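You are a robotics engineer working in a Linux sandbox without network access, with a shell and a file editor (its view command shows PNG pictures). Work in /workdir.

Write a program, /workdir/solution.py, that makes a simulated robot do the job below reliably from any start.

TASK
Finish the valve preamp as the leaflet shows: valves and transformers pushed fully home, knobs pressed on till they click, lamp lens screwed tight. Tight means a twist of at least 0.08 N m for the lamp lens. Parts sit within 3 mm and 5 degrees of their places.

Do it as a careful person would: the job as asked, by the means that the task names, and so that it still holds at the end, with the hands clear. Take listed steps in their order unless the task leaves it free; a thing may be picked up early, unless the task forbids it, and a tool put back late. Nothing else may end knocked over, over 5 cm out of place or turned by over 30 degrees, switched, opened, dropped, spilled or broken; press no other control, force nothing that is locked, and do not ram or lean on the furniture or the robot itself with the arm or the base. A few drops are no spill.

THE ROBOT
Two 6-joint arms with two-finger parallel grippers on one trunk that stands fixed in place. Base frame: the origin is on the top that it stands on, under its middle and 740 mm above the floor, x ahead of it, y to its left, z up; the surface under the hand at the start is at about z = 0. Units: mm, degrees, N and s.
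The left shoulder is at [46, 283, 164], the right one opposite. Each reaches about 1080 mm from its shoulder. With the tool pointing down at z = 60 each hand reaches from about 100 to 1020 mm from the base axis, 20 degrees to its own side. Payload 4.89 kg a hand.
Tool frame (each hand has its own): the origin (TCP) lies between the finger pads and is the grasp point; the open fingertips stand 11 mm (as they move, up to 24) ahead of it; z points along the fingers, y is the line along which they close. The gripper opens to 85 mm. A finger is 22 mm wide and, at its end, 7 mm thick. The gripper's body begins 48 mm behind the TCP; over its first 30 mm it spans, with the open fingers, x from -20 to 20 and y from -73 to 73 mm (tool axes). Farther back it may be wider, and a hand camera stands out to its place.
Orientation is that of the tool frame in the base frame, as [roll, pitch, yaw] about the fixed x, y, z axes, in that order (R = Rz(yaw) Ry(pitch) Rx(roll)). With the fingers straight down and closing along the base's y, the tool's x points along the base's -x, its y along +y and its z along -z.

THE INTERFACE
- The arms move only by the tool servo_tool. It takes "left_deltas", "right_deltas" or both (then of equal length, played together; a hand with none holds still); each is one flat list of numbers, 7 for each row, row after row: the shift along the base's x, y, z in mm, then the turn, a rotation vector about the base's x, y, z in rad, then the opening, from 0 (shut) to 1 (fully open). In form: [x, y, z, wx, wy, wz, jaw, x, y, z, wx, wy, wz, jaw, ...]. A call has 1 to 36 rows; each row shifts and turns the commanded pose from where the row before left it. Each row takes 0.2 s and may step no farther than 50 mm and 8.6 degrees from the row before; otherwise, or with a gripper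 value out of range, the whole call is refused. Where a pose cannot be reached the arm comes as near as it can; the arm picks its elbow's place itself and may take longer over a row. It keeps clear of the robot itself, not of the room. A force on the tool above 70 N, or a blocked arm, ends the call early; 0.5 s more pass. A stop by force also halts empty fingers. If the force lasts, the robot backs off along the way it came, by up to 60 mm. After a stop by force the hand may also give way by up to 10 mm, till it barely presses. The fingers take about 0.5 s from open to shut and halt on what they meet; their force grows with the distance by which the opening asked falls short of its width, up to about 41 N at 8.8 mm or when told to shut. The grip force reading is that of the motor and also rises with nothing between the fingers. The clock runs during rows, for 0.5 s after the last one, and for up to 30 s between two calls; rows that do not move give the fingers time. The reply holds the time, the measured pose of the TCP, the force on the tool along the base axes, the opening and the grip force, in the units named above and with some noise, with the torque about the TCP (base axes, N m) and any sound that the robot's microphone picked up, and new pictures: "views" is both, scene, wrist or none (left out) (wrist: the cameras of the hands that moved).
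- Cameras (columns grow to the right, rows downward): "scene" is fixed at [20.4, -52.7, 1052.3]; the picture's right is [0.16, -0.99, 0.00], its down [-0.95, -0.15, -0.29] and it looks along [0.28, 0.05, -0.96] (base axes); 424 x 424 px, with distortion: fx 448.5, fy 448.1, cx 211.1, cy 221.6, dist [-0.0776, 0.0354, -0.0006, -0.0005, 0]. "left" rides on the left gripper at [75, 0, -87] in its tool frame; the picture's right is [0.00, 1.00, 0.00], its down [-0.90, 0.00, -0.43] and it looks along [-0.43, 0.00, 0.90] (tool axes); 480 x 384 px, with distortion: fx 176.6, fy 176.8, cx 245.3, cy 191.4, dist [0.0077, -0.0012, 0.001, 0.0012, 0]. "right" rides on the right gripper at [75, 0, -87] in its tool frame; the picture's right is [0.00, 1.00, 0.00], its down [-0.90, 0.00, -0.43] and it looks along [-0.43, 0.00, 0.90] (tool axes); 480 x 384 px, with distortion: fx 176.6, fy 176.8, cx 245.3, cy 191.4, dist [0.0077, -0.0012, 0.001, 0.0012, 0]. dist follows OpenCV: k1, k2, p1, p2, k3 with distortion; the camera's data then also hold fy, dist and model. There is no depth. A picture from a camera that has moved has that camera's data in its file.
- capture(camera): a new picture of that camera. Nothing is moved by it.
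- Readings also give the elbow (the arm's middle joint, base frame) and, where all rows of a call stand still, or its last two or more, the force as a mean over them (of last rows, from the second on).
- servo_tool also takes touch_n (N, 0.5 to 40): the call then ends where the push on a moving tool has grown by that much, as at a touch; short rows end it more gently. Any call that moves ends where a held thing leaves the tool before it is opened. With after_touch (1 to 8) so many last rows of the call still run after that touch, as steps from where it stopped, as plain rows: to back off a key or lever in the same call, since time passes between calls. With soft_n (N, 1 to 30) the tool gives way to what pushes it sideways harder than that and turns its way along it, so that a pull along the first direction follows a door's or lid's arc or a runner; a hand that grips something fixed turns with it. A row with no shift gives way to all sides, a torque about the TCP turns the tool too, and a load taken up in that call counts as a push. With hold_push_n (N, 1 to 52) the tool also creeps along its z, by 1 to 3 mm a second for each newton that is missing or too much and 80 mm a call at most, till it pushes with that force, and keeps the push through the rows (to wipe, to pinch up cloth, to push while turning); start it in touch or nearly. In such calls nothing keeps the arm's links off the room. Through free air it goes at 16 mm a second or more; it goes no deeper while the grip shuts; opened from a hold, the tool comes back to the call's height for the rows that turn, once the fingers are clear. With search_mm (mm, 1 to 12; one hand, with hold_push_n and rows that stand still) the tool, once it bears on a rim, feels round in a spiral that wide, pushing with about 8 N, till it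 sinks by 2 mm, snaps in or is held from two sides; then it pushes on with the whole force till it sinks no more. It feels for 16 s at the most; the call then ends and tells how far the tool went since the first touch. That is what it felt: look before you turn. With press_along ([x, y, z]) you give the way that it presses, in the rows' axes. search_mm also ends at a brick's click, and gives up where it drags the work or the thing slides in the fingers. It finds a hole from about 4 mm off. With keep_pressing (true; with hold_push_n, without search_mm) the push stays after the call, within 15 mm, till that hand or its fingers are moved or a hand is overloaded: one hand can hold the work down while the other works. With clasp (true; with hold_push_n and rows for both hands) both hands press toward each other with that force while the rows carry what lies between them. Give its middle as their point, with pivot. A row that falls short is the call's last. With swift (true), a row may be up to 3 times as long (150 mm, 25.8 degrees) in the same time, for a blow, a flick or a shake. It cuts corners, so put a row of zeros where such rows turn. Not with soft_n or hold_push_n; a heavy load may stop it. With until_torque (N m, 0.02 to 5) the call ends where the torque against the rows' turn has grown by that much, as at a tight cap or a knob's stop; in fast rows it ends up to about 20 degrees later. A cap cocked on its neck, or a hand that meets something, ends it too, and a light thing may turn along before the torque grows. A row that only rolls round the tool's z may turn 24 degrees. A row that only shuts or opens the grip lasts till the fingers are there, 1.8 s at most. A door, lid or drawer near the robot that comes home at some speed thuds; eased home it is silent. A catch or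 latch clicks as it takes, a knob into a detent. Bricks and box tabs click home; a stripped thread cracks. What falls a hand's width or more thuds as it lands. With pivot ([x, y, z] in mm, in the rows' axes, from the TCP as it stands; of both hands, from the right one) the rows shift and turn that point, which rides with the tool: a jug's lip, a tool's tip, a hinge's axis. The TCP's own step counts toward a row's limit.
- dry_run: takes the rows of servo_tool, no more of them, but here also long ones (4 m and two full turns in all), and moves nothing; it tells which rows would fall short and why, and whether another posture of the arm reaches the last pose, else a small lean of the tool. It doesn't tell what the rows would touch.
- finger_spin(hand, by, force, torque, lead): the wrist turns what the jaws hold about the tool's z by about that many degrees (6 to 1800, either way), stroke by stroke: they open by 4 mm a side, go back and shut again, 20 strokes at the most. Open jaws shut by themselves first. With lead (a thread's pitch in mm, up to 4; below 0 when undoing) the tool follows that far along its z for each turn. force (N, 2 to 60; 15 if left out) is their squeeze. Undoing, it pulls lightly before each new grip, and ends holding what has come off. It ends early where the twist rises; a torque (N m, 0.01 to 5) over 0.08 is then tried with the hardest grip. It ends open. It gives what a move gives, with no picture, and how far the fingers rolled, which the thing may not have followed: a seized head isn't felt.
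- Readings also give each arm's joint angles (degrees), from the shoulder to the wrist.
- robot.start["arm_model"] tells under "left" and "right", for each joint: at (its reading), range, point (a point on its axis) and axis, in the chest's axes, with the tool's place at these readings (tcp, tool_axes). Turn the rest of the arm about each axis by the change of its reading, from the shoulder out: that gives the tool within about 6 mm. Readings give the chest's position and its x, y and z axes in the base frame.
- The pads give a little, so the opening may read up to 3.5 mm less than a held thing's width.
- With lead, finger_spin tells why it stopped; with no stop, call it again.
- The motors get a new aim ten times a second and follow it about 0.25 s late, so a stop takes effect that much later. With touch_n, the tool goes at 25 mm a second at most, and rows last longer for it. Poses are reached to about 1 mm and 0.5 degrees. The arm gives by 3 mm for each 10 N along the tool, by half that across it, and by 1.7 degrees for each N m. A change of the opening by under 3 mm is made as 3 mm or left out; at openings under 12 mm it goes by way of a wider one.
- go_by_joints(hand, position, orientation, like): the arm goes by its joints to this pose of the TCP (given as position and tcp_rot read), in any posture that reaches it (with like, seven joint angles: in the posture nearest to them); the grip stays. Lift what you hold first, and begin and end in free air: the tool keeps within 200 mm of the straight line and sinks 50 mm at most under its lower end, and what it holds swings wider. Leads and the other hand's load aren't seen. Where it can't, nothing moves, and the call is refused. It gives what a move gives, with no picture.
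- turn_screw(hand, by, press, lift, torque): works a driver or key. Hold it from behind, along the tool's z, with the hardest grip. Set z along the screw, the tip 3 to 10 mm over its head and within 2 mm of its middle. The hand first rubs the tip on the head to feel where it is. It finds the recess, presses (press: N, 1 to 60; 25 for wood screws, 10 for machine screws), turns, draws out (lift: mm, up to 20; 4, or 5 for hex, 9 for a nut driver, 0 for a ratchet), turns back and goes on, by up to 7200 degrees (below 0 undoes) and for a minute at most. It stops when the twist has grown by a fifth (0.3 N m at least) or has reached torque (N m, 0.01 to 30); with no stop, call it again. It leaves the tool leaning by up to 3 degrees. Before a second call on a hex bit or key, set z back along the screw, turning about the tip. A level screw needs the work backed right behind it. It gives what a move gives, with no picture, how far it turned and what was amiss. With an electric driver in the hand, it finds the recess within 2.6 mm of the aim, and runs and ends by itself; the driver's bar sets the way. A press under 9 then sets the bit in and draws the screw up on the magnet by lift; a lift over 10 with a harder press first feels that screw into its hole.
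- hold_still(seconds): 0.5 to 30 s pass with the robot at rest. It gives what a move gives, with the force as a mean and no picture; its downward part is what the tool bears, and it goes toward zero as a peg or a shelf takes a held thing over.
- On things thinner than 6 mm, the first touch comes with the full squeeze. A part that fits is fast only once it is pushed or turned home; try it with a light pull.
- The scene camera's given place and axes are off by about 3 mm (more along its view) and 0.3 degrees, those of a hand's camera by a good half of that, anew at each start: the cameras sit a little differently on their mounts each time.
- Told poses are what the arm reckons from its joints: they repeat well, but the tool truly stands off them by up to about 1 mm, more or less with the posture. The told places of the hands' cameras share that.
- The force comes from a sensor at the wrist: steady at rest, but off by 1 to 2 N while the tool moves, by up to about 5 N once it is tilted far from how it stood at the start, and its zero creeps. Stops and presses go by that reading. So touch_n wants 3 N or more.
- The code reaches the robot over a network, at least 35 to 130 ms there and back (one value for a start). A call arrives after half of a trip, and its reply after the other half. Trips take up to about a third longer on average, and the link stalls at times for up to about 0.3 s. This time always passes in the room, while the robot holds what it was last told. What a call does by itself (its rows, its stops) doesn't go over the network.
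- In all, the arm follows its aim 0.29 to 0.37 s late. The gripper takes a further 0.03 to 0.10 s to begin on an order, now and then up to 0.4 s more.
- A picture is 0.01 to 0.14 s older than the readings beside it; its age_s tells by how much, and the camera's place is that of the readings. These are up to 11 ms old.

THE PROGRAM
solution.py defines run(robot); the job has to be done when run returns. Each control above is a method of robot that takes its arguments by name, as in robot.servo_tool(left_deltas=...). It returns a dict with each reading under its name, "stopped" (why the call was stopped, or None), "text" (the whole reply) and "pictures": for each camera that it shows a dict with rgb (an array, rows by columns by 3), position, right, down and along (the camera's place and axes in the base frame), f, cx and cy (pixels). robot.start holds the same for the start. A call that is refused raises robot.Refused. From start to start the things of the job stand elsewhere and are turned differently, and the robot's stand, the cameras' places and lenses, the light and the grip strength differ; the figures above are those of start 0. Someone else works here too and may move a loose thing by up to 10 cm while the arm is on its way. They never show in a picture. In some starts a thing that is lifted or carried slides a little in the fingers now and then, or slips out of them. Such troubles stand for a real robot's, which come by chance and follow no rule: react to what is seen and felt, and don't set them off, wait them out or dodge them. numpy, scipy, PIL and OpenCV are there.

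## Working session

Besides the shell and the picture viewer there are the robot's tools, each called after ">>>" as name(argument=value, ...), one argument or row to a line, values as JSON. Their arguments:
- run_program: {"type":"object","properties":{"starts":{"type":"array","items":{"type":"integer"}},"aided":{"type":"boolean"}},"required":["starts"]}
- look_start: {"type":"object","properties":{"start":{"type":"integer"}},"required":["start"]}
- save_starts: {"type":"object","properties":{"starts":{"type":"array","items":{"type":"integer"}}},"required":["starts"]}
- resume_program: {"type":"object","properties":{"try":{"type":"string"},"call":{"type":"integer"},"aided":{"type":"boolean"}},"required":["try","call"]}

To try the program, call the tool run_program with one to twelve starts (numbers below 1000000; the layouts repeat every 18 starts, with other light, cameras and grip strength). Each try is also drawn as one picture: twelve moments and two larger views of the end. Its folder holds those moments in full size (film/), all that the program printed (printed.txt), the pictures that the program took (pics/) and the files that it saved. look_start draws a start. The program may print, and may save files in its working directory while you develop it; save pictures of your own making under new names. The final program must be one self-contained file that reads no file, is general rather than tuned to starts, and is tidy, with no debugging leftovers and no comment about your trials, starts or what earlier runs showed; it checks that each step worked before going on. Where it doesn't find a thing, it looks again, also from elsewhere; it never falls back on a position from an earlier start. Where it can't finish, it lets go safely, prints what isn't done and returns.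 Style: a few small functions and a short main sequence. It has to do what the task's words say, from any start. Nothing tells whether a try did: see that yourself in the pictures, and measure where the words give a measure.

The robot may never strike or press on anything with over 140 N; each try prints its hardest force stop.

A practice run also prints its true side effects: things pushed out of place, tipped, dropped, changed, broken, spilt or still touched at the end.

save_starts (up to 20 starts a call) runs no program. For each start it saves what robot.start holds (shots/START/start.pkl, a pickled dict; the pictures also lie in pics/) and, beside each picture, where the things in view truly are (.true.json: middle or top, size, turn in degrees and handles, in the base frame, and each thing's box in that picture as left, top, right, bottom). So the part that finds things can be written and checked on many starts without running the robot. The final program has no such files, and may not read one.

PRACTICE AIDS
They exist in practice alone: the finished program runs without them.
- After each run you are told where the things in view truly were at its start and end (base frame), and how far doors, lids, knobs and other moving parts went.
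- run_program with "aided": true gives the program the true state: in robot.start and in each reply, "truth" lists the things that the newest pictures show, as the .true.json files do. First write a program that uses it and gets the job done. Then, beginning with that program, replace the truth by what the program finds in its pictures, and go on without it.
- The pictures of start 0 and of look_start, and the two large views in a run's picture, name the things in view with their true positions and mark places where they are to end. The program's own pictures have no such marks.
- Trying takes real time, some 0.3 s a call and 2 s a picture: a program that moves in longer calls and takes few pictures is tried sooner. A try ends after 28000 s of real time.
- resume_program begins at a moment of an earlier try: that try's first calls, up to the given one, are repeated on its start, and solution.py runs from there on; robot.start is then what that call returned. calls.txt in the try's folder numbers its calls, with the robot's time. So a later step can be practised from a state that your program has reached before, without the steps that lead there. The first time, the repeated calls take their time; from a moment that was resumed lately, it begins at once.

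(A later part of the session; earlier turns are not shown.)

```bash
cd /workdir; cat src/00_head.py src/10_arm.py src/20_view.py
```

```text
"""Finish the valve preamp: plug in the valves and transformers, press on the knobs, screw in the lens.

The wrist cameras are calibrated on the chassis's sockets and then survey the bench. Each part is
found by fitting its shape to the pictures, picked up where the fingers have room, passed to the
other hand if it has to be set upright, and pushed home by feel. Units: mm, degrees, N.
"""
import itertools
from contextlib import suppress
from dataclasses import dataclass, replace
from functools import cache, cached_property, lru_cache

import cv2
import numpy as np
from scipy.optimize import least_squares
from scipy.spatial.transform import Rotation

X, Y, Z = np.eye(3)
SIDES = (X, Y, -X, -Y)


class Setback(Exception):
    """A step did not work out; the caller may look again and retry."""


class Mishap(Setback):
    """Something went wrong with a part at the fingers, so that it may have toppled."""

    def __init__(self, kind, what):
        super().__init__(f"the {kind.name} {what}")
        self.kind = kind


def unit(v):
    return v / np.linalg.norm(v, axis=-1, keepdims=True)


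def turn(axis, degrees):
    return Rotation.from_rotvec(np.radians(degrees) * unit(axis)).as_matrix()


def heading(degrees):
    return np.stack([np.cos(np.radians(degrees)), np.sin(np.radians(degrees)), 0 * degrees], -1)


def angle(a, b):
    return np.degrees(np.arccos(np.clip(unit(a) @ unit(b), -1, 1)))


def frame(z, y):
    """Tool axes with the fingers pointing along z and closing as nearly as possible along y."""
    x = unit(np.cross(y, z))
    return np.stack([x, np.cross(z, x), z], -1)


# ---------------------------------------------------------------- the arms

FULL_OPENING = 85.0
TOOL_LENGTH, WRIST_LINK, SIDE_OFFSET, UPPER_ARM, FOREARM = 242.0, 100.0, 134.0, 425.0, 392.0
CAMERA_MOUNT, CAMERA_SIGHT = np.array([75.0, 0.0, -87.0]), np.array([-0.43, 0.0, 0.903])
REST = {"left": 480 * heading(140.0),       # this turns the left shoulder away from the chassis
        "right": 400 * heading(-8.0)}       # farther round, the right shoulder would swing low over the bench
SIDELONG = np.array([(-0.12, 0.42, 0.9), (-0.12, -0.42, 0.9)])      # lines of sight past the hand's own shadow


def tip_reach(opening):
    """How far the fingertips stand ahead of the TCP at this opening."""
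    return np.sqrt(57.5 ** 2 - (opening / 2 - 5.7) ** 2) - 33


def hand_pieces(opening):
    """The gripper as stacks of rectangles (z, x from, x to, y from, y to) in the tool frame."""
    pad, tip = opening / 2, tip_reach(opening)
    finger = np.array([(tip, -11, 11, pad, pad + 7), (tip - 5.5, -11, 11, pad, pad + 7.5),
                       (tip - 7, -11, 11, pad, pad + 13.5), (tip - 35, -11, 11, pad, pad + 14),
                       (tip - 42, -14, 14, pad, pad + 21), (tip - 49, -16, 16, pad, pad + 31),
                       (-70, -20, 20, 0, max(66, pad + 27)), (-95, -20, 20, 0, 68)])
    palm = np.array([(-48, -20, 20, -22, 22), (-78, -32, 32, -40, 40)])
    body = np.array([(-78, -42, 42, -42, 42), (-190, -42, 42, -42, 42)])
    camera = np.array([(-68, 30, 105, -28, 28), (-130, 30, 105, -28, 28)])
    return finger, finger * (1, 1, 1, -1, -1), palm, body, camera


def corners(piece):
    return piece[:, [[1, 3, 0], [2, 3, 0], [2, 4, 0], [1, 4, 0]]].astype(float)


def along_line(points, spacing):
    """The polyline through the points (first axis), cut into steps no longer than the spacing."""
    steps = [np.linspace(a, b, int(np.linalg.norm(b - a, axis=-1).max() / spacing) + 1, endpoint=False)
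             for a, b in zip(points, points[1:])]
    return np.concatenate(steps + [points[-1:]])


@cache
def hand_points(opening):
    """Points on the gripper's surface, densest near the fingertips."""
    pieces = [along_line(corners(piece), 6) for piece in hand_pieces(opening)]
    rings = [ring for piece in pieces for k, ring in enumerate(piece) if ring[0, 2] > -45 or k % 3 == 0]
    rings += [share * front + (1 - share) * front.mean(0) for front, *_ in pieces[2:] for share in (0.2, 0.6)]
    return np.concatenate([along_line(ring[[0, 1, 2, 3, 0]], 5 if ring[0, 2] > -45 else 14) for ring in rings])


class Arm:
    """One arm: its readings, its kinematics and its plain moves."""

    def __init__(self, robot, side):
        self.robot, self.side, self.sign = robot, side, 1 if side == "left" else -1
        self.base = np.add(robot.start["chest position"], robot.start["arm_model"][side]["point"][0])
        self.offset = np.zeros(3)        # from this arm's reckoning to the common frame
        self.hand_eye = np.zeros(6)      # how its camera sits on the mount
        self.table_colour = None         # how the table looks to that camera
        self.held = None                 # the part in its fingers, in the tool frame
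        self.shunned = None              # points along the other arm's upper arm when that is at rest
        self.trail = []                  # the routes that it has taken since it was at rest
        self.barred = set()              # poses at which the robot was found to be in its own way
        rest = np.r_[(self.base + REST[side])[:2], 300]
        self.rest = rest, self.rolled(rest, -Z, 0)
        self.note(robot.start)
        self.opening = min(self.width, FULL_OPENING)

    def note(self, reply):
        self.p = np.array(reply[self.side + "_position"]) + self.offset
        self.R = Rotation.from_euler("xyz", reply[self.side + "_tcp_rot"], degrees=True).as_matrix()
        self.force = np.array(reply[self.side + "_contact_force"])
        self.width = reply[self.side + "_width"]
        return reply

    def shift_reckoning(self, by):
        self.offset, self.p = self.offset + by, self.p + by

    def wrist_axes(self, p, z):
        """The normal of the arm's plane and the axis of its fifth joint, for a tool at p along z."""
        v = p - TOOL_LENGTH * z - self.base
        lean = np.arcsin(np.minimum(1, SIDE_OFFSET / np.hypot(v[..., 0], v[..., 1])))
        normal = heading(np.degrees(np.arctan2(v[..., 1], v[..., 0]) + self.sign * lean) + 90)
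        return normal, unit(np.cross(z, normal))

    def rolled(self, p, z, roll):
        """Tool axes at p along z with the last joint at this angle."""
        return turn(z, roll) @ frame(z, np.cross(self.wrist_axes(p, z)[1], z))

    def roll(self, p, R):
        x = self.rolled(p, R[:, 2], 0)[:, 0] @ R
        return np.degrees(np.arctan2(-x[1], x[0]))

    def links(self, p, R):
        """Points along the wrist and forearm at this pose, or None if it is out of reach."""
        normal, fifth = self.wrist_axes(p, R[:, 2])
        wrist = p - TOOL_LENGTH * R[:, 2]
        outer = wrist - WRIST_LINK * fifth
        inner = outer + self.sign * SIDE_OFFSET * normal
        span = np.linalg.norm(inner - self.base)
        if not 150 < span < UPPER_ARM + FOREARM - 8 or abs(self.roll(p, R)) > 168 \
                or np.hypot(*(wrist - self.base)[:2]) < SIDE_OFFSET + 30:
            return None
        lift = np.degrees(np.arccos((UPPER_ARM ** 2 + span ** 2 - FOREARM ** 2) / (2 * UPPER_ARM * span)))
        elbow = self.base + UPPER_ARM * turn(normal, -lift) @ unit(inner - self.base)
        return along_line(np.array([wrist, outer - 45 * fifth, outer, inner, elbow]), 40)

    def upper_arm(self, p, R):
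        return np.linspace(self.base, self.links(p, R)[-1], 12) - self.sign * SIDE_OFFSET * self.wrist_axes(p, R[:, 2])[0]

    def swing(self, start, end, step=36):
        """Poses from start to end that go round the arm's base and keep the last joint in its range."""
        def polar(p, R):
            azimuth = np.degrees(np.arctan2(*(p - self.base)[1::-1]))
            return np.r_[azimuth, np.hypot(*(p - self.base)[:2]), p[2], turn(Z, -azimuth) @ R[:, 2], self.roll(p, R)]

        a, b = polar(*start), polar(*end)
        steps = max(np.linalg.norm(end[0] - start[0]), 4.5 * (abs(b[-1] - a[-1]) + angle(a[3:6], b[3:6])), 5 * abs(b[0] - a[0])) / step
        poses = []
        for azimuth, radius, height, *z, roll in np.linspace(a, b, int(steps) + 2):
            p = np.r_[(self.base + radius * heading(azimuth))[:2], height]
            poses.append((p, self.rolled(p, turn(Z, azimuth) @ unit(np.array(z)), roll)))
        return poses

    def rows(self, poses, step, step_turn):
        """Rows for servo_tool that lead through the poses in steps of at most this size."""
        poses = [(self.p, self.R)] + list(poses)
        legs = [np.r_[q - p, Rotation.from_matrix(S @ R.T).as_rotvec()] for (p, R), (q, S) in zip(poses, poses[1:])]
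        counts = [int(max(np.linalg.norm(leg[:3]) / step, np.degrees(np.linalg.norm(leg[3:])) / step_turn)) + 1
                  for leg in legs]
        return [np.r_[leg / n, self.opening / FULL_OPENING] for leg, n in zip(legs, counts) for _ in range(n)]

    def still(self, count):
        return [np.r_[np.zeros(6), self.opening / FULL_OPENING]] * count

    def deltas(self, rows):
        return {self.side + "_deltas": np.ravel(rows).tolist()}

    def servo(self, rows, **options):
        reply = self.note(self.robot.servo_tool(**self.deltas(rows), **options))
        if self.held and self.width < self.held.kind.radius:
            kind, self.held = self.held.kind, None
            raise Mishap(kind, f"slipped out of the {self.side} hand")
        return reply

    def can_follow(self, poses, then):
        rows = self.rows([*poses[::-1][::len(poses) // 21 + 1][::-1], *then], 1000, 90)
        return "every row is in reach" in self.robot.dry_run(**self.deltas(rows))["text"]

    def follow(self, poses, step=45):
        """Move through free air, gently if a part is held, and check that the last pose was reached."""
        rows = (self.rows(poses, min(step, 20), 5) if self.held else self.rows(poses, step, 8.2)) + self.still(1)
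        for first in range(0, len(rows), 36):
            reply = self.servo(rows[first:first + 36])
            if reply["stopped"]:
                raise Setback(f"the {self.side} arm was stopped: {reply['stopped']}")
        if np.linalg.norm(self.p - poses[-1][0]) > 8:
            raise Setback(f"the {self.side} arm fell short")

    def shift(self, by, step=20):
        self.follow([(self.p + by, self.R)], step)

    def back_off(self, by):
        """Rise after a push, which leaves the arm's aim somewhat below the tool."""
        self.servo(self.rows([(self.p + by * Z, self.R)], 15, 5) + self.still(1))

    def settle(self, p, R):
        """Close in on a nearby pose."""
        for _ in range(3):
            if np.linalg.norm(self.p - p) > 0.3 or Rotation.from_matrix(R @ self.R.T).magnitude() > 0.006:
                self.servo(self.rows([(p, R)], 15, 5) + self.still(2))

    def feel(self, p, R, force, step=4, via=()):
        """Move slowly to a pose; tell whether something was touched on the way."""
        rows = self.rows([(q, R) for q in (*via, p)], max(step, np.linalg.norm(p - self.p) / 33), 3)
        touched = bool(self.servo(rows + self.still(1), touch_n=force)["stopped"])
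        if not touched and np.linalg.norm(self.p - p) > 5:
            raise Setback(f"the {self.side} arm fell short")
        return touched

    def press(self, force, rows, **options):
        return self.servo(rows, hold_push_n=force, press_along=[0, 0, -1], **options)

    def grip(self, opening):
        self.opening = float(np.clip(opening, 0, FULL_OPENING))
        self.servo(self.still(1))
        return self.servo(self.still(2))


# ---------------------------------------------------------------- pictures

CHROMA = np.array([[1, 1, 1], [3, -3, 0], [0, 3, -3]], np.float32).T / 3     # log RGB to brightness and two hues
MATERIALS = {     # brightness, red over green, green over blue, all relative to the table; then their spreads
    "table": (0.00, 0.00, 0.00, 0.15, 0.02, 0.04),
    "rack": (0.01, 0.05, -0.01, 0.20, 0.05, 0.08),
    "paper": (0.01, -0.10, -0.17, 0.47, 0.07, 0.04),
    "cream": (0.26, -0.05, -0.06, 0.21, 0.03, 0.04),
    "ribs": (-0.15, -0.03, 0.03, 0.22, 0.03, 0.05),
    "pins": (-0.19, -0.07, -0.09, 0.38, 0.04, 0.09),
    "glass": (-0.33, -0.08, -0.08, 0.23, 0.05, 0.07),
    "black": (-0.62, -0.15, -0.08, 0.34, 0.07, 0.11),
    "bakelite": (-0.54, -0.06, -0.03, 0.40, 0.05, 0.11),
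    "steel": (-0.07, -0.06, -0.11, 0.40, 0.13, 0.15),
    "brown": (-0.31, 0.21, 0.11, 0.25, 0.08, 0.11),
    "red": (-0.33, 0.54, -0.04, 0.32, 0.20, 0.10),
    "blue": (-0.28, -0.38, -0.59, 0.26, 0.12, 0.11),
    "orange": (-0.17, 0.30, 0.42, 0.18, 0.06, 0.22),
    "yellow": (0.08, 0.07, 0.42, 0.20, 0.05, 0.15),
}
MATERIAL_INDEX = {name: k for k, name in enumerate(MATERIALS)}


def blur(image, sigma):
    return cv2.GaussianBlur(image, (0, 0), sigma)


def material_shares(colours):
    looks = np.array(list(MATERIALS.values()), np.float32)
    distance = (((colours[:, None] - looks[:, :3]) / looks[:, 3:]) ** 2).sum(-1)
    density = (1 + distance / 6) ** -4.5 / looks[:, 3:].prod(1)
    weights = np.where(np.arange(len(looks)) < 2, 1, 0.1).astype(np.float32)      # table and rack are the commonest
    rivals = (density @ weights)[:, None] - density * weights + 6
    return np.uint8(255 * density / (density + rivals) + 0.5)


class View:
    """One picture of a wrist camera, without lens distortion, with the hand's own fingers masked."""

    def __init__(self, arm, picture):
        self.arm = arm
        self.lens = np.array([[picture["f"], 0, picture["cx"]], [0, picture["fy"], picture["cy"]], [0, 0, 1]])
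        rgb = cv2.undistort(picture["rgb"], self.lens, np.array(picture["dist"], float))[:312]      # below, there is only the hand
        self.log = blur(np.log(rgb.astype(np.float32) + 10), 0.7)
        self.told = np.array(picture["position"]), np.array([picture[k] for k in ("right", "down", "along")])
        self.place(arm.hand_eye)
        self.clear = np.pad(np.ones(np.subtract(rgb.shape[:2], 8), np.float32), 4)
        self.hide_hand(arm)

    def place(self, hand_eye):
        position, axes = self.told
        self.origin = position + self.arm.offset + hand_eye[:3] @ axes
        self.axes = Rotation.from_rotvec(np.radians(hand_eye[3:])).as_matrix() @ axes

    def hide(self, points):
        """Leave out the part of the picture that these points span."""
        points = points[(points - self.origin) @ self.axes[2] > 5]
        if len(points) > 2:
            outline = cv2.convexHull(self.project(points).round().astype(np.int32))
            cv2.fillConvexPoly(self.clear, outline, 0)
            cv2.polylines(self.clear, [outline], True, 0, 5)

    def hide_hand(self, arm):
        for piece in hand_pieces(arm.width)[:4]:
            rings = corners(piece) @ arm.R.T + arm.p
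            for pair in zip(rings, rings[1:]):
                self.hide(np.concatenate(pair))

    def project(self, points):
        q = (points - self.origin).astype(np.float32) @ (self.lens @ self.axes).T.astype(np.float32)
        return q[..., :2] / np.maximum(q[..., 2:], 1e-3)

    def sample(self, image, points):
        """The image's values at a two-dimensional array of points in space."""
        return cv2.remap(image, self.project(points), None, cv2.INTER_LINEAR)

    def steepness(self, points):
        return (self.origin[2] - points[..., 2]) / np.linalg.norm(self.origin - points, axis=-1)

    @cached_property
    def shows(self):
        """For each pixel and material, how surely it shows that and not the bench (0 to 255)."""
        colour = self.log @ CHROMA - self.arm.table_colour
        wood = self.clear * (np.hypot(colour[..., 1] - 0.04, colour[..., 2]) < 0.08) * (colour[..., 0] > -1.0) + 1e-3
        scale = 4000 / self.origin[2]
        colour[..., 0] -= blur(wood * colour[..., 0], scale) / blur(wood, scale)
        return np.array([material_shares(row) for row in colour])


def table_colour(views):
    """The commonest colour in the pictures, which is that of the table."""
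    colours = np.concatenate([view.log[::4, ::4][view.clear[::4, ::4] > 0] for view in views]) @ CHROMA
    mode = np.median(colours, 0)
    for radius in (0.1, 0.06, 0.04, 0.04):
        mode = np.median(colours[np.hypot(*(colours - mode)[:, 1:].T / [[1], [2]]) < radius], 0)
    return mode


def grid(centre, half, step, axes=np.eye(3)):
    """A level grid of points round the centre; rows go along the first axis."""
    a, b = np.meshgrid(*[np.arange(-h, h + step / 2, step) for h in half], indexing="ij")
    return centre + a[..., None] * axes[:, 0] + b[..., None] * axes[:, 1]


def fine_detail(views, points, step):
    """What the views show at these points, seen from above, without the slow changes of light."""
    total, weights = 0, 1e-3
    for view in views:
        clear = view.sample(view.clear, points)
        bright = view.sample(view.log, points).mean(-1)
        detail = bright - blur(bright * clear, 12 / step) / (blur(clear, 12 / step) + 1e-3)
        weight = clear * view.steepness(points) ** 8
        total, weights = total + weight * np.clip(detail, -0.6, 0.6), weights + weight
    return (total / weights).astype(np.float32)


def best_match(image, template):
    """The score of the best match and its shift from the middle, in fractions of a cell."""
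    dither = 0.03 * (np.indices(image.shape).sum(0) % 2).astype(np.float32)      # so that nothing blank can match
    scores = cv2.matchTemplate(image + dither, template, cv2.TM_CCOEFF_NORMED)
    peak = np.array(np.unravel_index(scores[1:-1, 1:-1].argmax(), np.subtract(scores.shape, 2))) + 1
    near = scores[peak[0] - 1:peak[0] + 2, peak[1] - 1:peak[1] + 2]
    between = [(c - a) / (2 * (2 * b - a - c) + 1e-9) for a, b, c in (near[:, 1], near[1])]
    return near[1, 1], peak + np.clip(between, -1, 1) - (np.array(scores.shape) - 1) / 2
```

```bash
cd /workdir; cat src/30_chassis.py src/40_shapes.py src/50_bench.py
```

```text
# ---------------------------------------------------------------- the chassis

SOCKET_TOP, DECK_TOP = 52.0, 50.0
SOCKETS = {"RECTIFIER": (55, 30), "DRIVER": (55, -37), "OUTPUT": (55, -104),
           "MIC IN": (-8, 104), "GAIN A": (-8, 35), "GAIN B": (-8, -35), "LINE OUT": (-8, -104)}
POSTS = {"first shaft": (-60, 104), "second shaft": (-60, 35), "third shaft": (-60, -35), "POWER": (-60, -104)}
SOCKET_POINTS = np.array([(x, y, SOCKET_TOP) for x, y in SOCKETS.values()])
DECK_HALF = (88, 144)


@dataclass(eq=False)
class Placed:
    """Where a thing that stands on the table is."""
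    position: np.ndarray
    yaw: float

    @property
    def axes(self):
        return turn(Z, self.yaw)

    def at(self, points):
        return self.position + np.asarray(points, float) @ self.axes.T

    def covers(self, point):
        return (np.abs((point - self.position) @ self.axes)[:2] < DECK_HALF).all()

    def gap(self, other):
        return np.abs(self.at(SOCKET_POINTS) - other.at(SOCKET_POINTS)).max()


def socket_pattern(offsets):
    """A socket's look at these offsets from its middle: a bright disc with nine holes."""
    radius = np.linalg.norm(offsets[..., :2], axis=-1)
    pins = np.linalg.norm(offsets[..., None, :] - 8.7 * heading(45.0 * np.arange(8)), axis=-1).min(-1)
    return ((radius > 3.6) & (radius < 16) & (pins > 1.9)).astype(np.float32)


def match_deck(views, guess, pattern, step, span, turns):
    """The place near the guess at which the deck looks most like the pattern (one cell a millimetre)."""
    half = np.hypot(*DECK_HALF) + span
    half = step * (half // step)
    seen = blur(fine_detail(views, grid(guess.at(DECK_TOP * Z), (half, half), step, guess.axes), step), 0.8)
    pattern = np.ascontiguousarray(blur(pattern, 0.5 * step)[::step, ::step])
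    middle = (len(seen) - 1) / 2
    found = []
    for by in turns:
        upright = cv2.warpAffine(seen, cv2.getRotationMatrix2D((middle, middle), -by, 1), seen.shape)
        score, shift = best_match(upright, pattern)
        found.append((score, Placed(guess.at(turn(Z, by) @ np.r_[shift * step, 0]), guess.yaw + by)))
    return max(found, key=lambda match: match[0])


def find_deck(views, guess, pattern, span):
    """Search widely for the deck, then closely; give the score of the match and the chassis's place."""
    for step, span, turns in ((4, span, np.arange(-180, 180, 4)), (2, 12, np.arange(-4, 4.1, 1)),
                              (1, 4, np.arange(-1.05, 1.1, 0.1))):
        score, guess = match_deck(views, guess, pattern, step, span, turns)
    return score, guess


def bare_deck():
    points = grid(SOCKET_TOP * Z, DECK_HALF, 1)
    pattern = blur(sum(socket_pattern(points - socket) for socket in SOCKET_POINTS), 1.5)
    return pattern - blur(pattern, 12)


def calibrate(views, chassis):
    """From one camera's views of the sockets: how it sits on its mount, and where it sees the chassis."""
    step = 0.5
    template = blur(socket_pattern(grid(0, (12, 12), step)), 1.6)
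    sightings = []
    for view, (k, socket) in itertools.product(views, enumerate(chassis.at(SOCKET_POINTS))):
        patch = grid(socket, (20, 20), step, chassis.axes)
        if view.sample(view.clear, patch).min() > 0:
            score, shift = best_match(np.exp(view.sample(view.log, patch).mean(-1)), template)
            if score > 0.7:
                sightings.append((view, k, view.project(socket + chassis.axes @ np.r_[shift * step, 0])))
    if len(sightings) < 10:
        raise Setback("too few sockets were seen")

    def errors(x):
        for view in views:
            view.place(x[:6])
        sockets = Placed(chassis.position + x[6:9], chassis.yaw + x[9]).at(SOCKET_POINTS)
        misses = [view.project(sockets[k]) - pixel for view, k, pixel in sightings]
        return np.r_[np.ravel(misses), x[:6] * (0.1, 0.1, 0.1, 1, 1, 1), 0.5 * x[8]]

    fit = least_squares(errors, np.zeros(10), slopes(errors), loss="soft_l1", f_scale=0.5)
    return fit.x[:6], Placed(chassis.position + fit.x[6:9], chassis.yaw + fit.x[9])


def slopes(function, step=0.05):
    return lambda x: np.transpose([(function(x + d) - function(x - d)) / (2 * step) for d in step * np.eye(len(x))])


# ---------------------------------------------------------------- shapes and how they are found

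@dataclass
class Shape:
    """Points on a thing's surface, with their normals, areas, materials and, on edges, the edges' directions."""
    points: np.ndarray
    normals: np.ndarray
    areas: np.ndarray
    materials: np.ndarray
    edges: np.ndarray
    curved: np.ndarray

    @staticmethod
    def of(samples):
        return Shape(*[np.array(column) for column in zip(*samples)])


def lathe(profile, spacing):
    """The shape that a profile of (height, radius, material up to there) makes round its axis."""
    samples = []
    middle = profile[-1][0] / 2
    steps = np.diff([point[:2] for point in profile], axis=0)
    sharp = [True] + [angle(a, b) > 35 or p[2] != q[2] for a, b, p, q in zip(steps, steps[1:], profile[1:], profile[2:])] + [True]
    for k, (rise, flare) in enumerate(steps):
        length, material = np.hypot(rise, flare), profile[k + 1][2]
        count = int(length / spacing) + 1
        rings = [((n + 0.5) / count, False) for n in range(count)]
        rings += [(end, True) for end in (0, 1) if sharp[k + end] and material != "pins" and spacing < 5]
        for t, is_edge in rings:
            height, radius = profile[k][0] + t * rise, profile[k][1] + t * flare
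            around = int(2 * np.pi * radius / spacing) + 1
            for out in heading((np.arange(around) + t * count / 2) * 360 / around) if radius > 1 else ():
                samples.append((radius * out + (height - middle) * Z, (rise * out - flare * Z) / length,
                                0 if is_edge else length / count * 2 * np.pi * radius / around, MATERIAL_INDEX[material],
                                np.cross(Z, out) * is_edge, not is_edge and rise > 0 and material != "pins"))
    return Shape.of(samples)


def panels(faces, lines, spacing):
    """The shape made of flat faces (corner, two sides, material) with edges along the given lines."""
    samples = []
    for corner, first, second, material in faces:
        normal = np.cross(first, second)
        shares = [(np.arange(n) + 0.5) / n for n in (int(np.linalg.norm(side) / spacing) + 1 for side in (first, second))]
        area = np.linalg.norm(normal) / len(shares[0]) / len(shares[1])
        samples += [(corner + a * first + b * second, unit(normal), area, MATERIAL_INDEX[material], 0 * Z, False)
                    for a, b in itertools.product(*shares)]
    for line in lines:
        line = along_line(np.array(line, float), spacing / 2)
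        samples += [((p + q) / 2, Z, 0, 0, unit(q - p), False) for p, q in zip(line, line[1:])]
    return Shape.of(samples)


def colour_match(shape, positions, axes, views):
    """For each pose, how well every material of the shape shows where it should (0 to 1)."""
    on = shape.areas > 0
    materials = shape.materials[on]
    members = (materials[:, None] == np.unique(materials)) * shape.areas[on, None]
    points = (positions[:, None] + shape.points[on] @ axes.transpose(0, 2, 1)).astype(np.float32)
    agreed, seen = np.zeros((2, len(positions), members.shape[1]))
    for view in views:
        steepness = view.steepness(positions) if len(views) > 6 else np.ones(len(positions))
        near = np.flatnonzero(steepness > 0.75)
        u, v = np.clip(view.project(points[near]) + 0.5, 0, np.subtract(view.clear.shape[::-1], 1)).astype(int).T
        toward = np.einsum("pi,pij->pj", unit(view.origin - positions[near]), axes[near])
        weights = np.maximum(toward @ shape.normals[on].T, 0) * view.clear[v.T, u.T] * steepness[near, None] ** 6
        agreed[near] += weights * view.shows[v.T, u.T, materials] @ members / 255
        seen[near] += weights @ members
    shares = np.sqrt(seen) + 1e-9
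    return np.exp((shares * np.log(0.03 + agreed / (seen + 0.02 * members.sum(0)))).sum(1) / shares.sum(1))


def outline(shape, position, axes, view):
    """Pairs of points, in the shape's frame, just either side of the edges that this view shows."""
    sight = (view.origin - position) @ axes - shape.points
    facing = (unit(sight) * shape.normals).sum(1)
    rim = shape.curved & (np.abs(facing) < 0.11)
    shown = rim | (shape.edges.any(1) & (facing > 0.1))
    across = np.where(rim[:, None], shape.normals, np.cross(shape.edges, sight))[shown]
    across = unit(across) * 1.2 * np.linalg.norm(sight[shown], axis=1, keepdims=True) / view.lens[0, 0]
    pairs = np.stack([shape.points[shown] + across, shape.points[shown] - across])
    return pairs[:, view.sample(view.clear, position + pairs @ axes.T).min(0) > 0.99] if shown.any() else pairs


def edge_match(outlines, positions, axes, views):
    """For each pose, how strongly the pictures change across its edges (0 to 1)."""
    strengths = [np.zeros((len(positions), 20))]
    for pairs, view in zip(outlines, views):
        if pairs.size:
            outer, inner = (view.sample(view.log, positions[:, None] + side @ axes.transpose(0, 2, 1)) for side in pairs)
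            change = np.linalg.norm((outer - inner) @ CHROMA * (1, 2, 1.5), axis=-1)
            strengths.append(change / (change + 0.3))
    return np.concatenate(strengths, 1).mean(1)


def nearest(views, point, count=5):
    """The views that show this point best."""
    def merit(view):
        return view.sample(view.clear, point[None, None])[0, 0] * view.steepness(point) ** 2 / np.linalg.norm(view.origin - point)
    return sorted((view for view in views if merit(view) > 0), key=merit, reverse=True)[:count]


def refine(shape, position, axes, views, spread, rounds=12):
    """Fit a pose to the views; the spread holds the likely errors along and about the pose's own axes."""
    random = np.random.default_rng(0)
    root = np.diag(np.array(spread, float))
    for k in range(rounds):
        steps = random.standard_normal((120, 6)) @ root
        steps[0] = 0
        positions = position + steps[:, :3] @ axes.T
        turned = axes @ Rotation.from_rotvec(np.radians(steps[:, 3:])).as_matrix()
        colours = colour_match(shape, positions, turned, views)
        edges = edge_match([outline(shape, position, axes, view) for view in views], positions, turned, views)
        best = np.argsort(-(edges + colours * (0.5 if k < rounds / 2 else 0.2)))[:15]
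        mean = steps[best].mean(0)
        position, axes = position + axes @ mean[:3], axes @ Rotation.from_rotvec(np.radians(mean[3:])).as_matrix()
        root = np.linalg.qr(np.vstack([0.45 * root, 0.22 * (steps[best] - mean), 0.4 * mean]), "r")
    return position, axes, colours[best[0]], edges[best[0]]


def search(shape, positions, axes, views, count, apart):
    """The few poses, well apart from each other, at which the shape's colours match best."""
    scores = np.concatenate([colour_match(shape, positions[k:k + 500], axes[k:k + 500], views)
                             for k in range(0, len(positions), 500)] + [np.zeros(0)])
    found = []
    while len(found) < count and scores.max(initial=0) > 0.12:
        k = scores.argmax()
        found.append((positions[k], axes[k]))
        scores[(np.linalg.norm(positions - positions[k], axis=1) < apart) & ((axes * axes[k]).sum((1, 2)) > 1.6)] = 0
    return found


@dataclass(eq=False)
class Kind:
    """A kind of part. All heights are measured from its foot."""
    name: str
    profile: list
    faintest: float      # the lowest score at which it counts as seen
    hold: float          # how far down the fingertips reach when they take it from above
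    sides: tuple         # where it may be taken from the side, best first
    home: float = 38     # the height of its foot over the table when it is home
    pins: float = 14

    def __post_init__(self):
        heights, radii = np.array([point[:2] for point in self.profile], float).T
        self.length, self.radius = heights[-1], radii.max()
        self.rough, self.fine = lathe(self.profile, min(9, self.length / 4)), lathe(self.profile, min(3, self.length / 10))
        self.section = along_line(np.c_[heights, radii], 0.7)
        self.skin = np.concatenate([radius * heading(np.arange(0, 360, 2.0)) + (height - self.length / 2) * Z
                                    for height, radius in self.section])

    def width(self, low, high):
        return 2 * self.section[(self.section[:, 0] >= low) & (self.section[:, 0] <= high), 1].max()


def plug(base, base_top):
    return [(0, 0, None), (0, 4, "pins"), (3, 9.5, "pins"), (14, 9.5, "pins"), (14, 15.8, base), (base_top, 15.8, base)]


def glass(*points):
    return [(height, radius, "glass") for height, radius in points]


def transformer(colour, length):
    return plug("black", 19.5) + [(19.5, 17, colour), (31.5, 17, colour), (36.5, 17.3, "steel"), (length - 1, 17, colour), (length, 0, colour)]


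TALL = Kind("tall glass valve", plug("brown", 32) + glass((32, 14.6), (54, 19.2), (62, 20.6), (68, 21.2), (74, 20.4), (92, 14.4),
                                                          (103, 13.2), (108, 11), (111, 6), (112, 0)), 0.17, 56,
            (24, 20, 66, 60, 72, 10))
SHORT = Kind("short glass valve", plug("cream", 32) + glass((32, 14.4), (66, 14.4), (75, 12.9), (79.5, 10.7), (83, 6), (84, 0)),
             0.19, 44, (25, 20, 30, 46, 52, 58, 64, 16, 10))
METAL = Kind("metal valve", plug("bakelite", 32) + [(32, 14.7, "steel"), (36.5, 14.7, "steel"), (36.5, 12.7, "steel"),
                                                    (65, 12.7, "black"), (66, 0, "black")], 0.24, 40,
             (25, 20, 30, 16, 50, 56, 62, 10, 68))
RED = Kind("red transformer", transformer("red", 58), 0.27, 32, (32, 26, 38, 21, 44, 50, 55, 13, 61))
BLUE = Kind("blue transformer", transformer("blue", 68), 0.3, 38, (34, 28, 40, 22, 46, 52, 58, 64, 13, 71))
KNOB = Kind("knob", [(0, 0, None), (0, 3, "bakelite"), (0, 13.3, "ribs"), (1.5, 13.3, "cream"), (3.5, 10.8, "cream"), (19.5, 10.4, "ribs"),
                     (20, 0, "cream")], 0.21, 5.5, (12,), home=54.5, pins=0)
LENS = Kind("lamp lens", [(0, 0, None), (0, 10.6, "steel"), (11, 10.6, "steel"), (12, 9.4, "steel"), (15, 8.6, "orange"),
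                          (17.7, 6.3, "orange"), (19.4, 3.4, "orange"), (20, 0, "orange")], 0.25, 3.5, (8,), home=55, pins=0)
KIT = {BLUE: 1, RED: 1, TALL: 1, SHORT: 2, METAL: 2, LENS: 1, KNOB: 3}      # the most distinctive first


@dataclass(eq=False)
class Part:
    """A part, the pose of its middle, and how well its colours and edges were seen there."""
    kind: Kind
    position: np.ndarray
    axes: np.ndarray
    colour: float = 0.0
    edge: float = 0.0
    inspected: bool = False      # it has been looked at from close by
    doubted: bool = False        # a last look before grasping it did not show it clearly
    balked: tuple = ()           # the grasps that have failed on it

    @property
    def score(self):
        return self.edge * self.colour ** 0.4 * (1.35 if self.kind.pins and self.standing else 1)      # upright, it shows less

    @property
    def seen(self):
        return self.colour > 0.17 and self.edge > 0.27 and self.score > self.kind.faintest

    @property
    def axis(self):
        return self.axes[:, 2]

    @property
    def standing(self):
        return abs(self.axis[2]) > 0.75

    @property
    def skin(self):
        return self.position + self.kind.skin @ self.axes.T

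    def at(self, height):
        return self.position + (height - self.kind.length / 2) * self.axis

    def moved(self, p, R=np.eye(3)):
        return replace(self, position=p + R @ self.position, axes=R @ self.axes)

    def relative(self, p, R):
        return self.moved(-p @ R, R.T)


# ---------------------------------------------------------------- the bench

RACK_HOLES = np.array([(-29, 0, 20)] + [(x, y, 20) for x in (33, 95) for y in (-60, 0, 60)], float)


def flat(x0, x1, y0, y1, z, material=None):
    return np.array([x0, y0, z], float), (x1 - x0) * X, (y1 - y0) * Y, material


def border(face):
    corner, first, second, _ = face
    return [corner, corner + first, corner + first + second, corner + second, corner]


RACK_FACES = [flat(-60, 125, -95, 95, 20, "rack"), flat(-125, -60, -95, 95, 4, "rack")]
STAND_FACE = (np.array([-97.3, -210, 2]), np.array([152.0, 0, 263]), 420 * Y, "paper")
RACK = panels(RACK_FACES + [flat(-145, -130, -95, 95, 0, "table"), flat(135, 150, -95, 95, 0, "table"),
                            flat(-125, 125, 105, 120, 0, "table"), flat(-125, 125, -120, -105, 0, "table")],
              [border(face) for face in RACK_FACES] + [hole + 11 * heading(np.arange(0, 361, 15.0)) for hole in RACK_HOLES], 20)
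STAND = panels([STAND_FACE, flat(-125, -101, -210, 210, 0, "table"), flat(-96, 0, 215, 240, 0, "table"),
                flat(-96, 0, -240, -215, 0, "table")], [border(STAND_FACE)], 24)


def every_pose(places, axes):
    return np.repeat(places, len(axes), 0), np.tile(axes, (len(places), 1, 1))


def settle_on_table(shape, position, axes, views, spread):
    """Fit the place of something that stands level; give the score of the fit and the place."""
    position, axes, colour, edge = refine(shape, position, axes, views, (spread, spread, 0, 0, 0, spread / 3))
    return colour * edge, Placed(position, np.degrees(np.arctan2(axes[1, 0], axes[0, 0])))


def find_furniture(shape, views, middle, half, yaws, count, apart):
    """The best few places, in this area, of something that stands on the table."""
    poses = every_pose(grid(np.r_[middle, 0], half, 20).reshape(-1, 3), np.array([turn(Z, yaw) for yaw in yaws]))
    fits = [settle_on_table(shape, position, axes, nearest(views, position - 60 * X, 8), 9)
            for position, axes in search(shape, *poses, views, count, apart)]
    return sorted(fits, key=lambda fit: -fit[0])


def find_rack(views):
    score, rack = find_furniture(RACK, views, (380, 0), (200, 300), range(0, 360, 15), 8, 30)[0]
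    if score < 0.2:
        raise Setback("the rack was not found")
    return rack


def find_stands(views):
    return [stand for score, stand in find_furniture(STAND, views, (650, -150), (150, 500), range(-30, 31, 10), 3, 300)[:2]
            if score > 0.25]


def sheet(face):
    """Points less than a millimetre apart on a flat face."""
    corner, first, second, _ = face
    a, b = (np.linspace(0 * side, side, int(np.linalg.norm(side[:2]) / 0.7) + 2) for side in (first, second))
    return (corner + a[:, None] + b).reshape(-1, 3).astype(np.float32)


def sheets(*faces):
    return np.concatenate([sheet(face) for face in faces])


CHASSIS_TOPS = sheets(flat(-92, 92, -149, 149, SOCKET_TOP), flat(-92, 92, -157, -148, 54), flat(-92, 92, 148, 157, 54),
                      flat(22, 88, 72, 143, 104), *[flat(x - 4, x + 4, y - 4, y + 4, 67) for x, y in POSTS.values()])
RACK_TOPS = sheets(*RACK_FACES)
STAND_TOPS = sheets(STAND_FACE, flat(54, 260, -210, 210, 265))
ROBOT_TOPS = sheets(flat(-150, 72, -32, 32, 100), flat(-48, 48, -48, 48, 40), flat(-100, -15, -25, 25, 1100),
                    flat(-25, 145, 335, 505, 190), flat(-25, 145, -505, -335, 190))


class Relief:
    """The height of everything on the bench, one cell a millimetre."""
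    CORNER, SIZE = np.array([-200, -620]), np.array([1100, 1240])

    def __init__(self, heights):
        self.heights = heights.astype(np.float16, copy=False)
        self.wider = {}

    def cells(self, points):
        return tuple(np.moveaxis(np.clip(points[..., :2] - self.CORNER + 0.5, 0, self.SIZE - 1).astype(int), -1, 0))

    def at(self, points):
        return self.heights[self.cells(points)]

    def plus(self, *clouds):
        heights = self.heights.astype(np.float32)
        for points in clouds:
            np.maximum.at(heights, self.cells(points), points[:, 2].astype(np.float32))
        return Relief(heights)

    def widened(self, margin):
        if margin not in self.wider:
            disc = np.linalg.norm(grid(0, (margin, margin), 1), axis=-1) <= (margin + 0.3 if margin < 12 else np.inf)
            self.wider[margin] = Relief(cv2.dilate(self.heights.astype(np.float32), disc.astype(np.uint8)))
        return self.wider[margin]

    def headroom(self, points, margin):
        """How far the points (last axis but one) stay above everything within the margin."""
        return (points[..., 2] - self.widened(margin).at(points)).min(-1)


UPRIGHT = np.eye(3)
LYING = np.array([frame(heading(h), Z) for h in np.arange(0.0, 360, 15)])


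def fit_part(kind, position, axes, views, spread):
    """Fit a part to the views that show it best. Only a lying plug may tilt; a metal valve is tried both ways round."""
    if abs(axes[2, 2]) > 0.95:
        starts, spread = [axes], (spread, spread, 0, 0, 0, 0)
    elif kind.pins:
        starts, spread = [axes] + [axes @ turn(Y, 180)] * (kind is METAL), (spread,) * 3 + (2 * spread, 2 * spread, 0)
    else:
        starts, spread = [axes], (spread, 0, spread, 0, 5 * spread, 0)
    fits = [Part(kind, *refine(kind.fine, position, start, nearest(views, position), spread)) for start in starts]
    return max(fits, key=lambda part: part.score)


def any_way_up(part, views, ground):
    """A knob or the lens in the attitude that fits best, since it may have toppled."""
    kind = part.kind
    attitudes = {KNOB: [UPRIGHT, turn(X, 180), *LYING[::3] @ turn(X, 8)], LENS: [UPRIGHT, *LYING[::3]]}.get(kind, [])
    fits = [fit_part(kind, np.r_[part.position[:2], ground.at(part.position) - (kind.skin @ axes[2]).min()], axes, views, 2.5)
            for axes in attitudes]
    return max([part] + fits, key=lambda fit: fit.edge * fit.colour ** 0.2)


def racked_parts(views, rack):
    """The plugs that stand in the rack's holes."""
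    found = []
    for hole in rack.at(RACK_HOLES):
        fits = [Part(kind, *refine(kind.fine, hole + (kind.length / 2 - kind.pins) * Z, UPRIGHT, nearest(views, hole + 30 * Z, 6),
                                   (0,) * 6, rounds=1)) for kind in (TALL, SHORT, METAL, RED, BLUE)]
        best = max(fits, key=lambda part: part.colour * part.edge)
        if best.edge > 0.33 and best.colour > 0.2:
            found.append(best)
    return found


def loose_parts(kind, views, ground, taken, middle, half, count):
    """The likeliest parts of this kind that rest on the ground in this area."""
    places = grid(np.r_[middle[:2], 0], half, 8 if kind.pins else 4)
    places[..., 2] = ground.at(places)
    evidence, weights = 0, 1e-9
    for view in views:
        weight = view.sample(view.clear, places) * view.steepness(places) ** 12
        shows = view.shows[..., np.unique(kind.rough.materials)].max(-1) / np.float32(255)
        evidence, weights = evidence + weight * view.sample(shows, places + kind.radius * Z), weights + weight
    places = places[(evidence / weights > 0.4) & (taken.widened(5).at(places) == 0)]
    poses = every_pose(places + 17 * Z, LYING) if kind.pins else every_pose(places + kind.length / 2 * Z, UPRIGHT[None])
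    fits = [fit_part(kind, position, axes, views, 4) for position, axes in search(kind.rough, *poses, views, count, 25)]
    return [part for part in fits if not 0.4 < abs(part.axis[2]) < 0.95]


def other_things(views, known):
    """Points on top of whatever else hides the table, carved out of the space that the known things leave."""
    floor = grid(np.array([380.0, 0, 0]), (380, 520), 2)
    heights, rising = np.zeros(floor.shape[:2], np.float32), True
    for level in range(12, 116, 8):
        free, looks = 0, 0
        for view in views:
            table, weight = view.clear * view.shows[..., MATERIAL_INDEX["table"]] / 255, view.steepness(floor) ** 4
            free = free + weight * view.sample(table, floor + level * Z)
            looks = looks + weight * view.sample(view.clear, floor + level * Z)
        filled = (free < 0.15 * looks) & (looks > 0.3)
        rising = filled & (rising | (level <= 36))
        heights[rising] = level + 4
    heights[known.widened(4).at(floor) > 0] = 0
    solid = cv2.morphologyEx((heights > 0).astype(np.uint8), cv2.MORPH_OPEN, cv2.getStructuringElement(cv2.MORPH_ELLIPSE, (8, 8)))
    tops = (floor + heights[..., None] * Z)[solid > 0]
    return np.concatenate([tops + corner for corner in (0 * Z, X, Y, X + Y)])
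```

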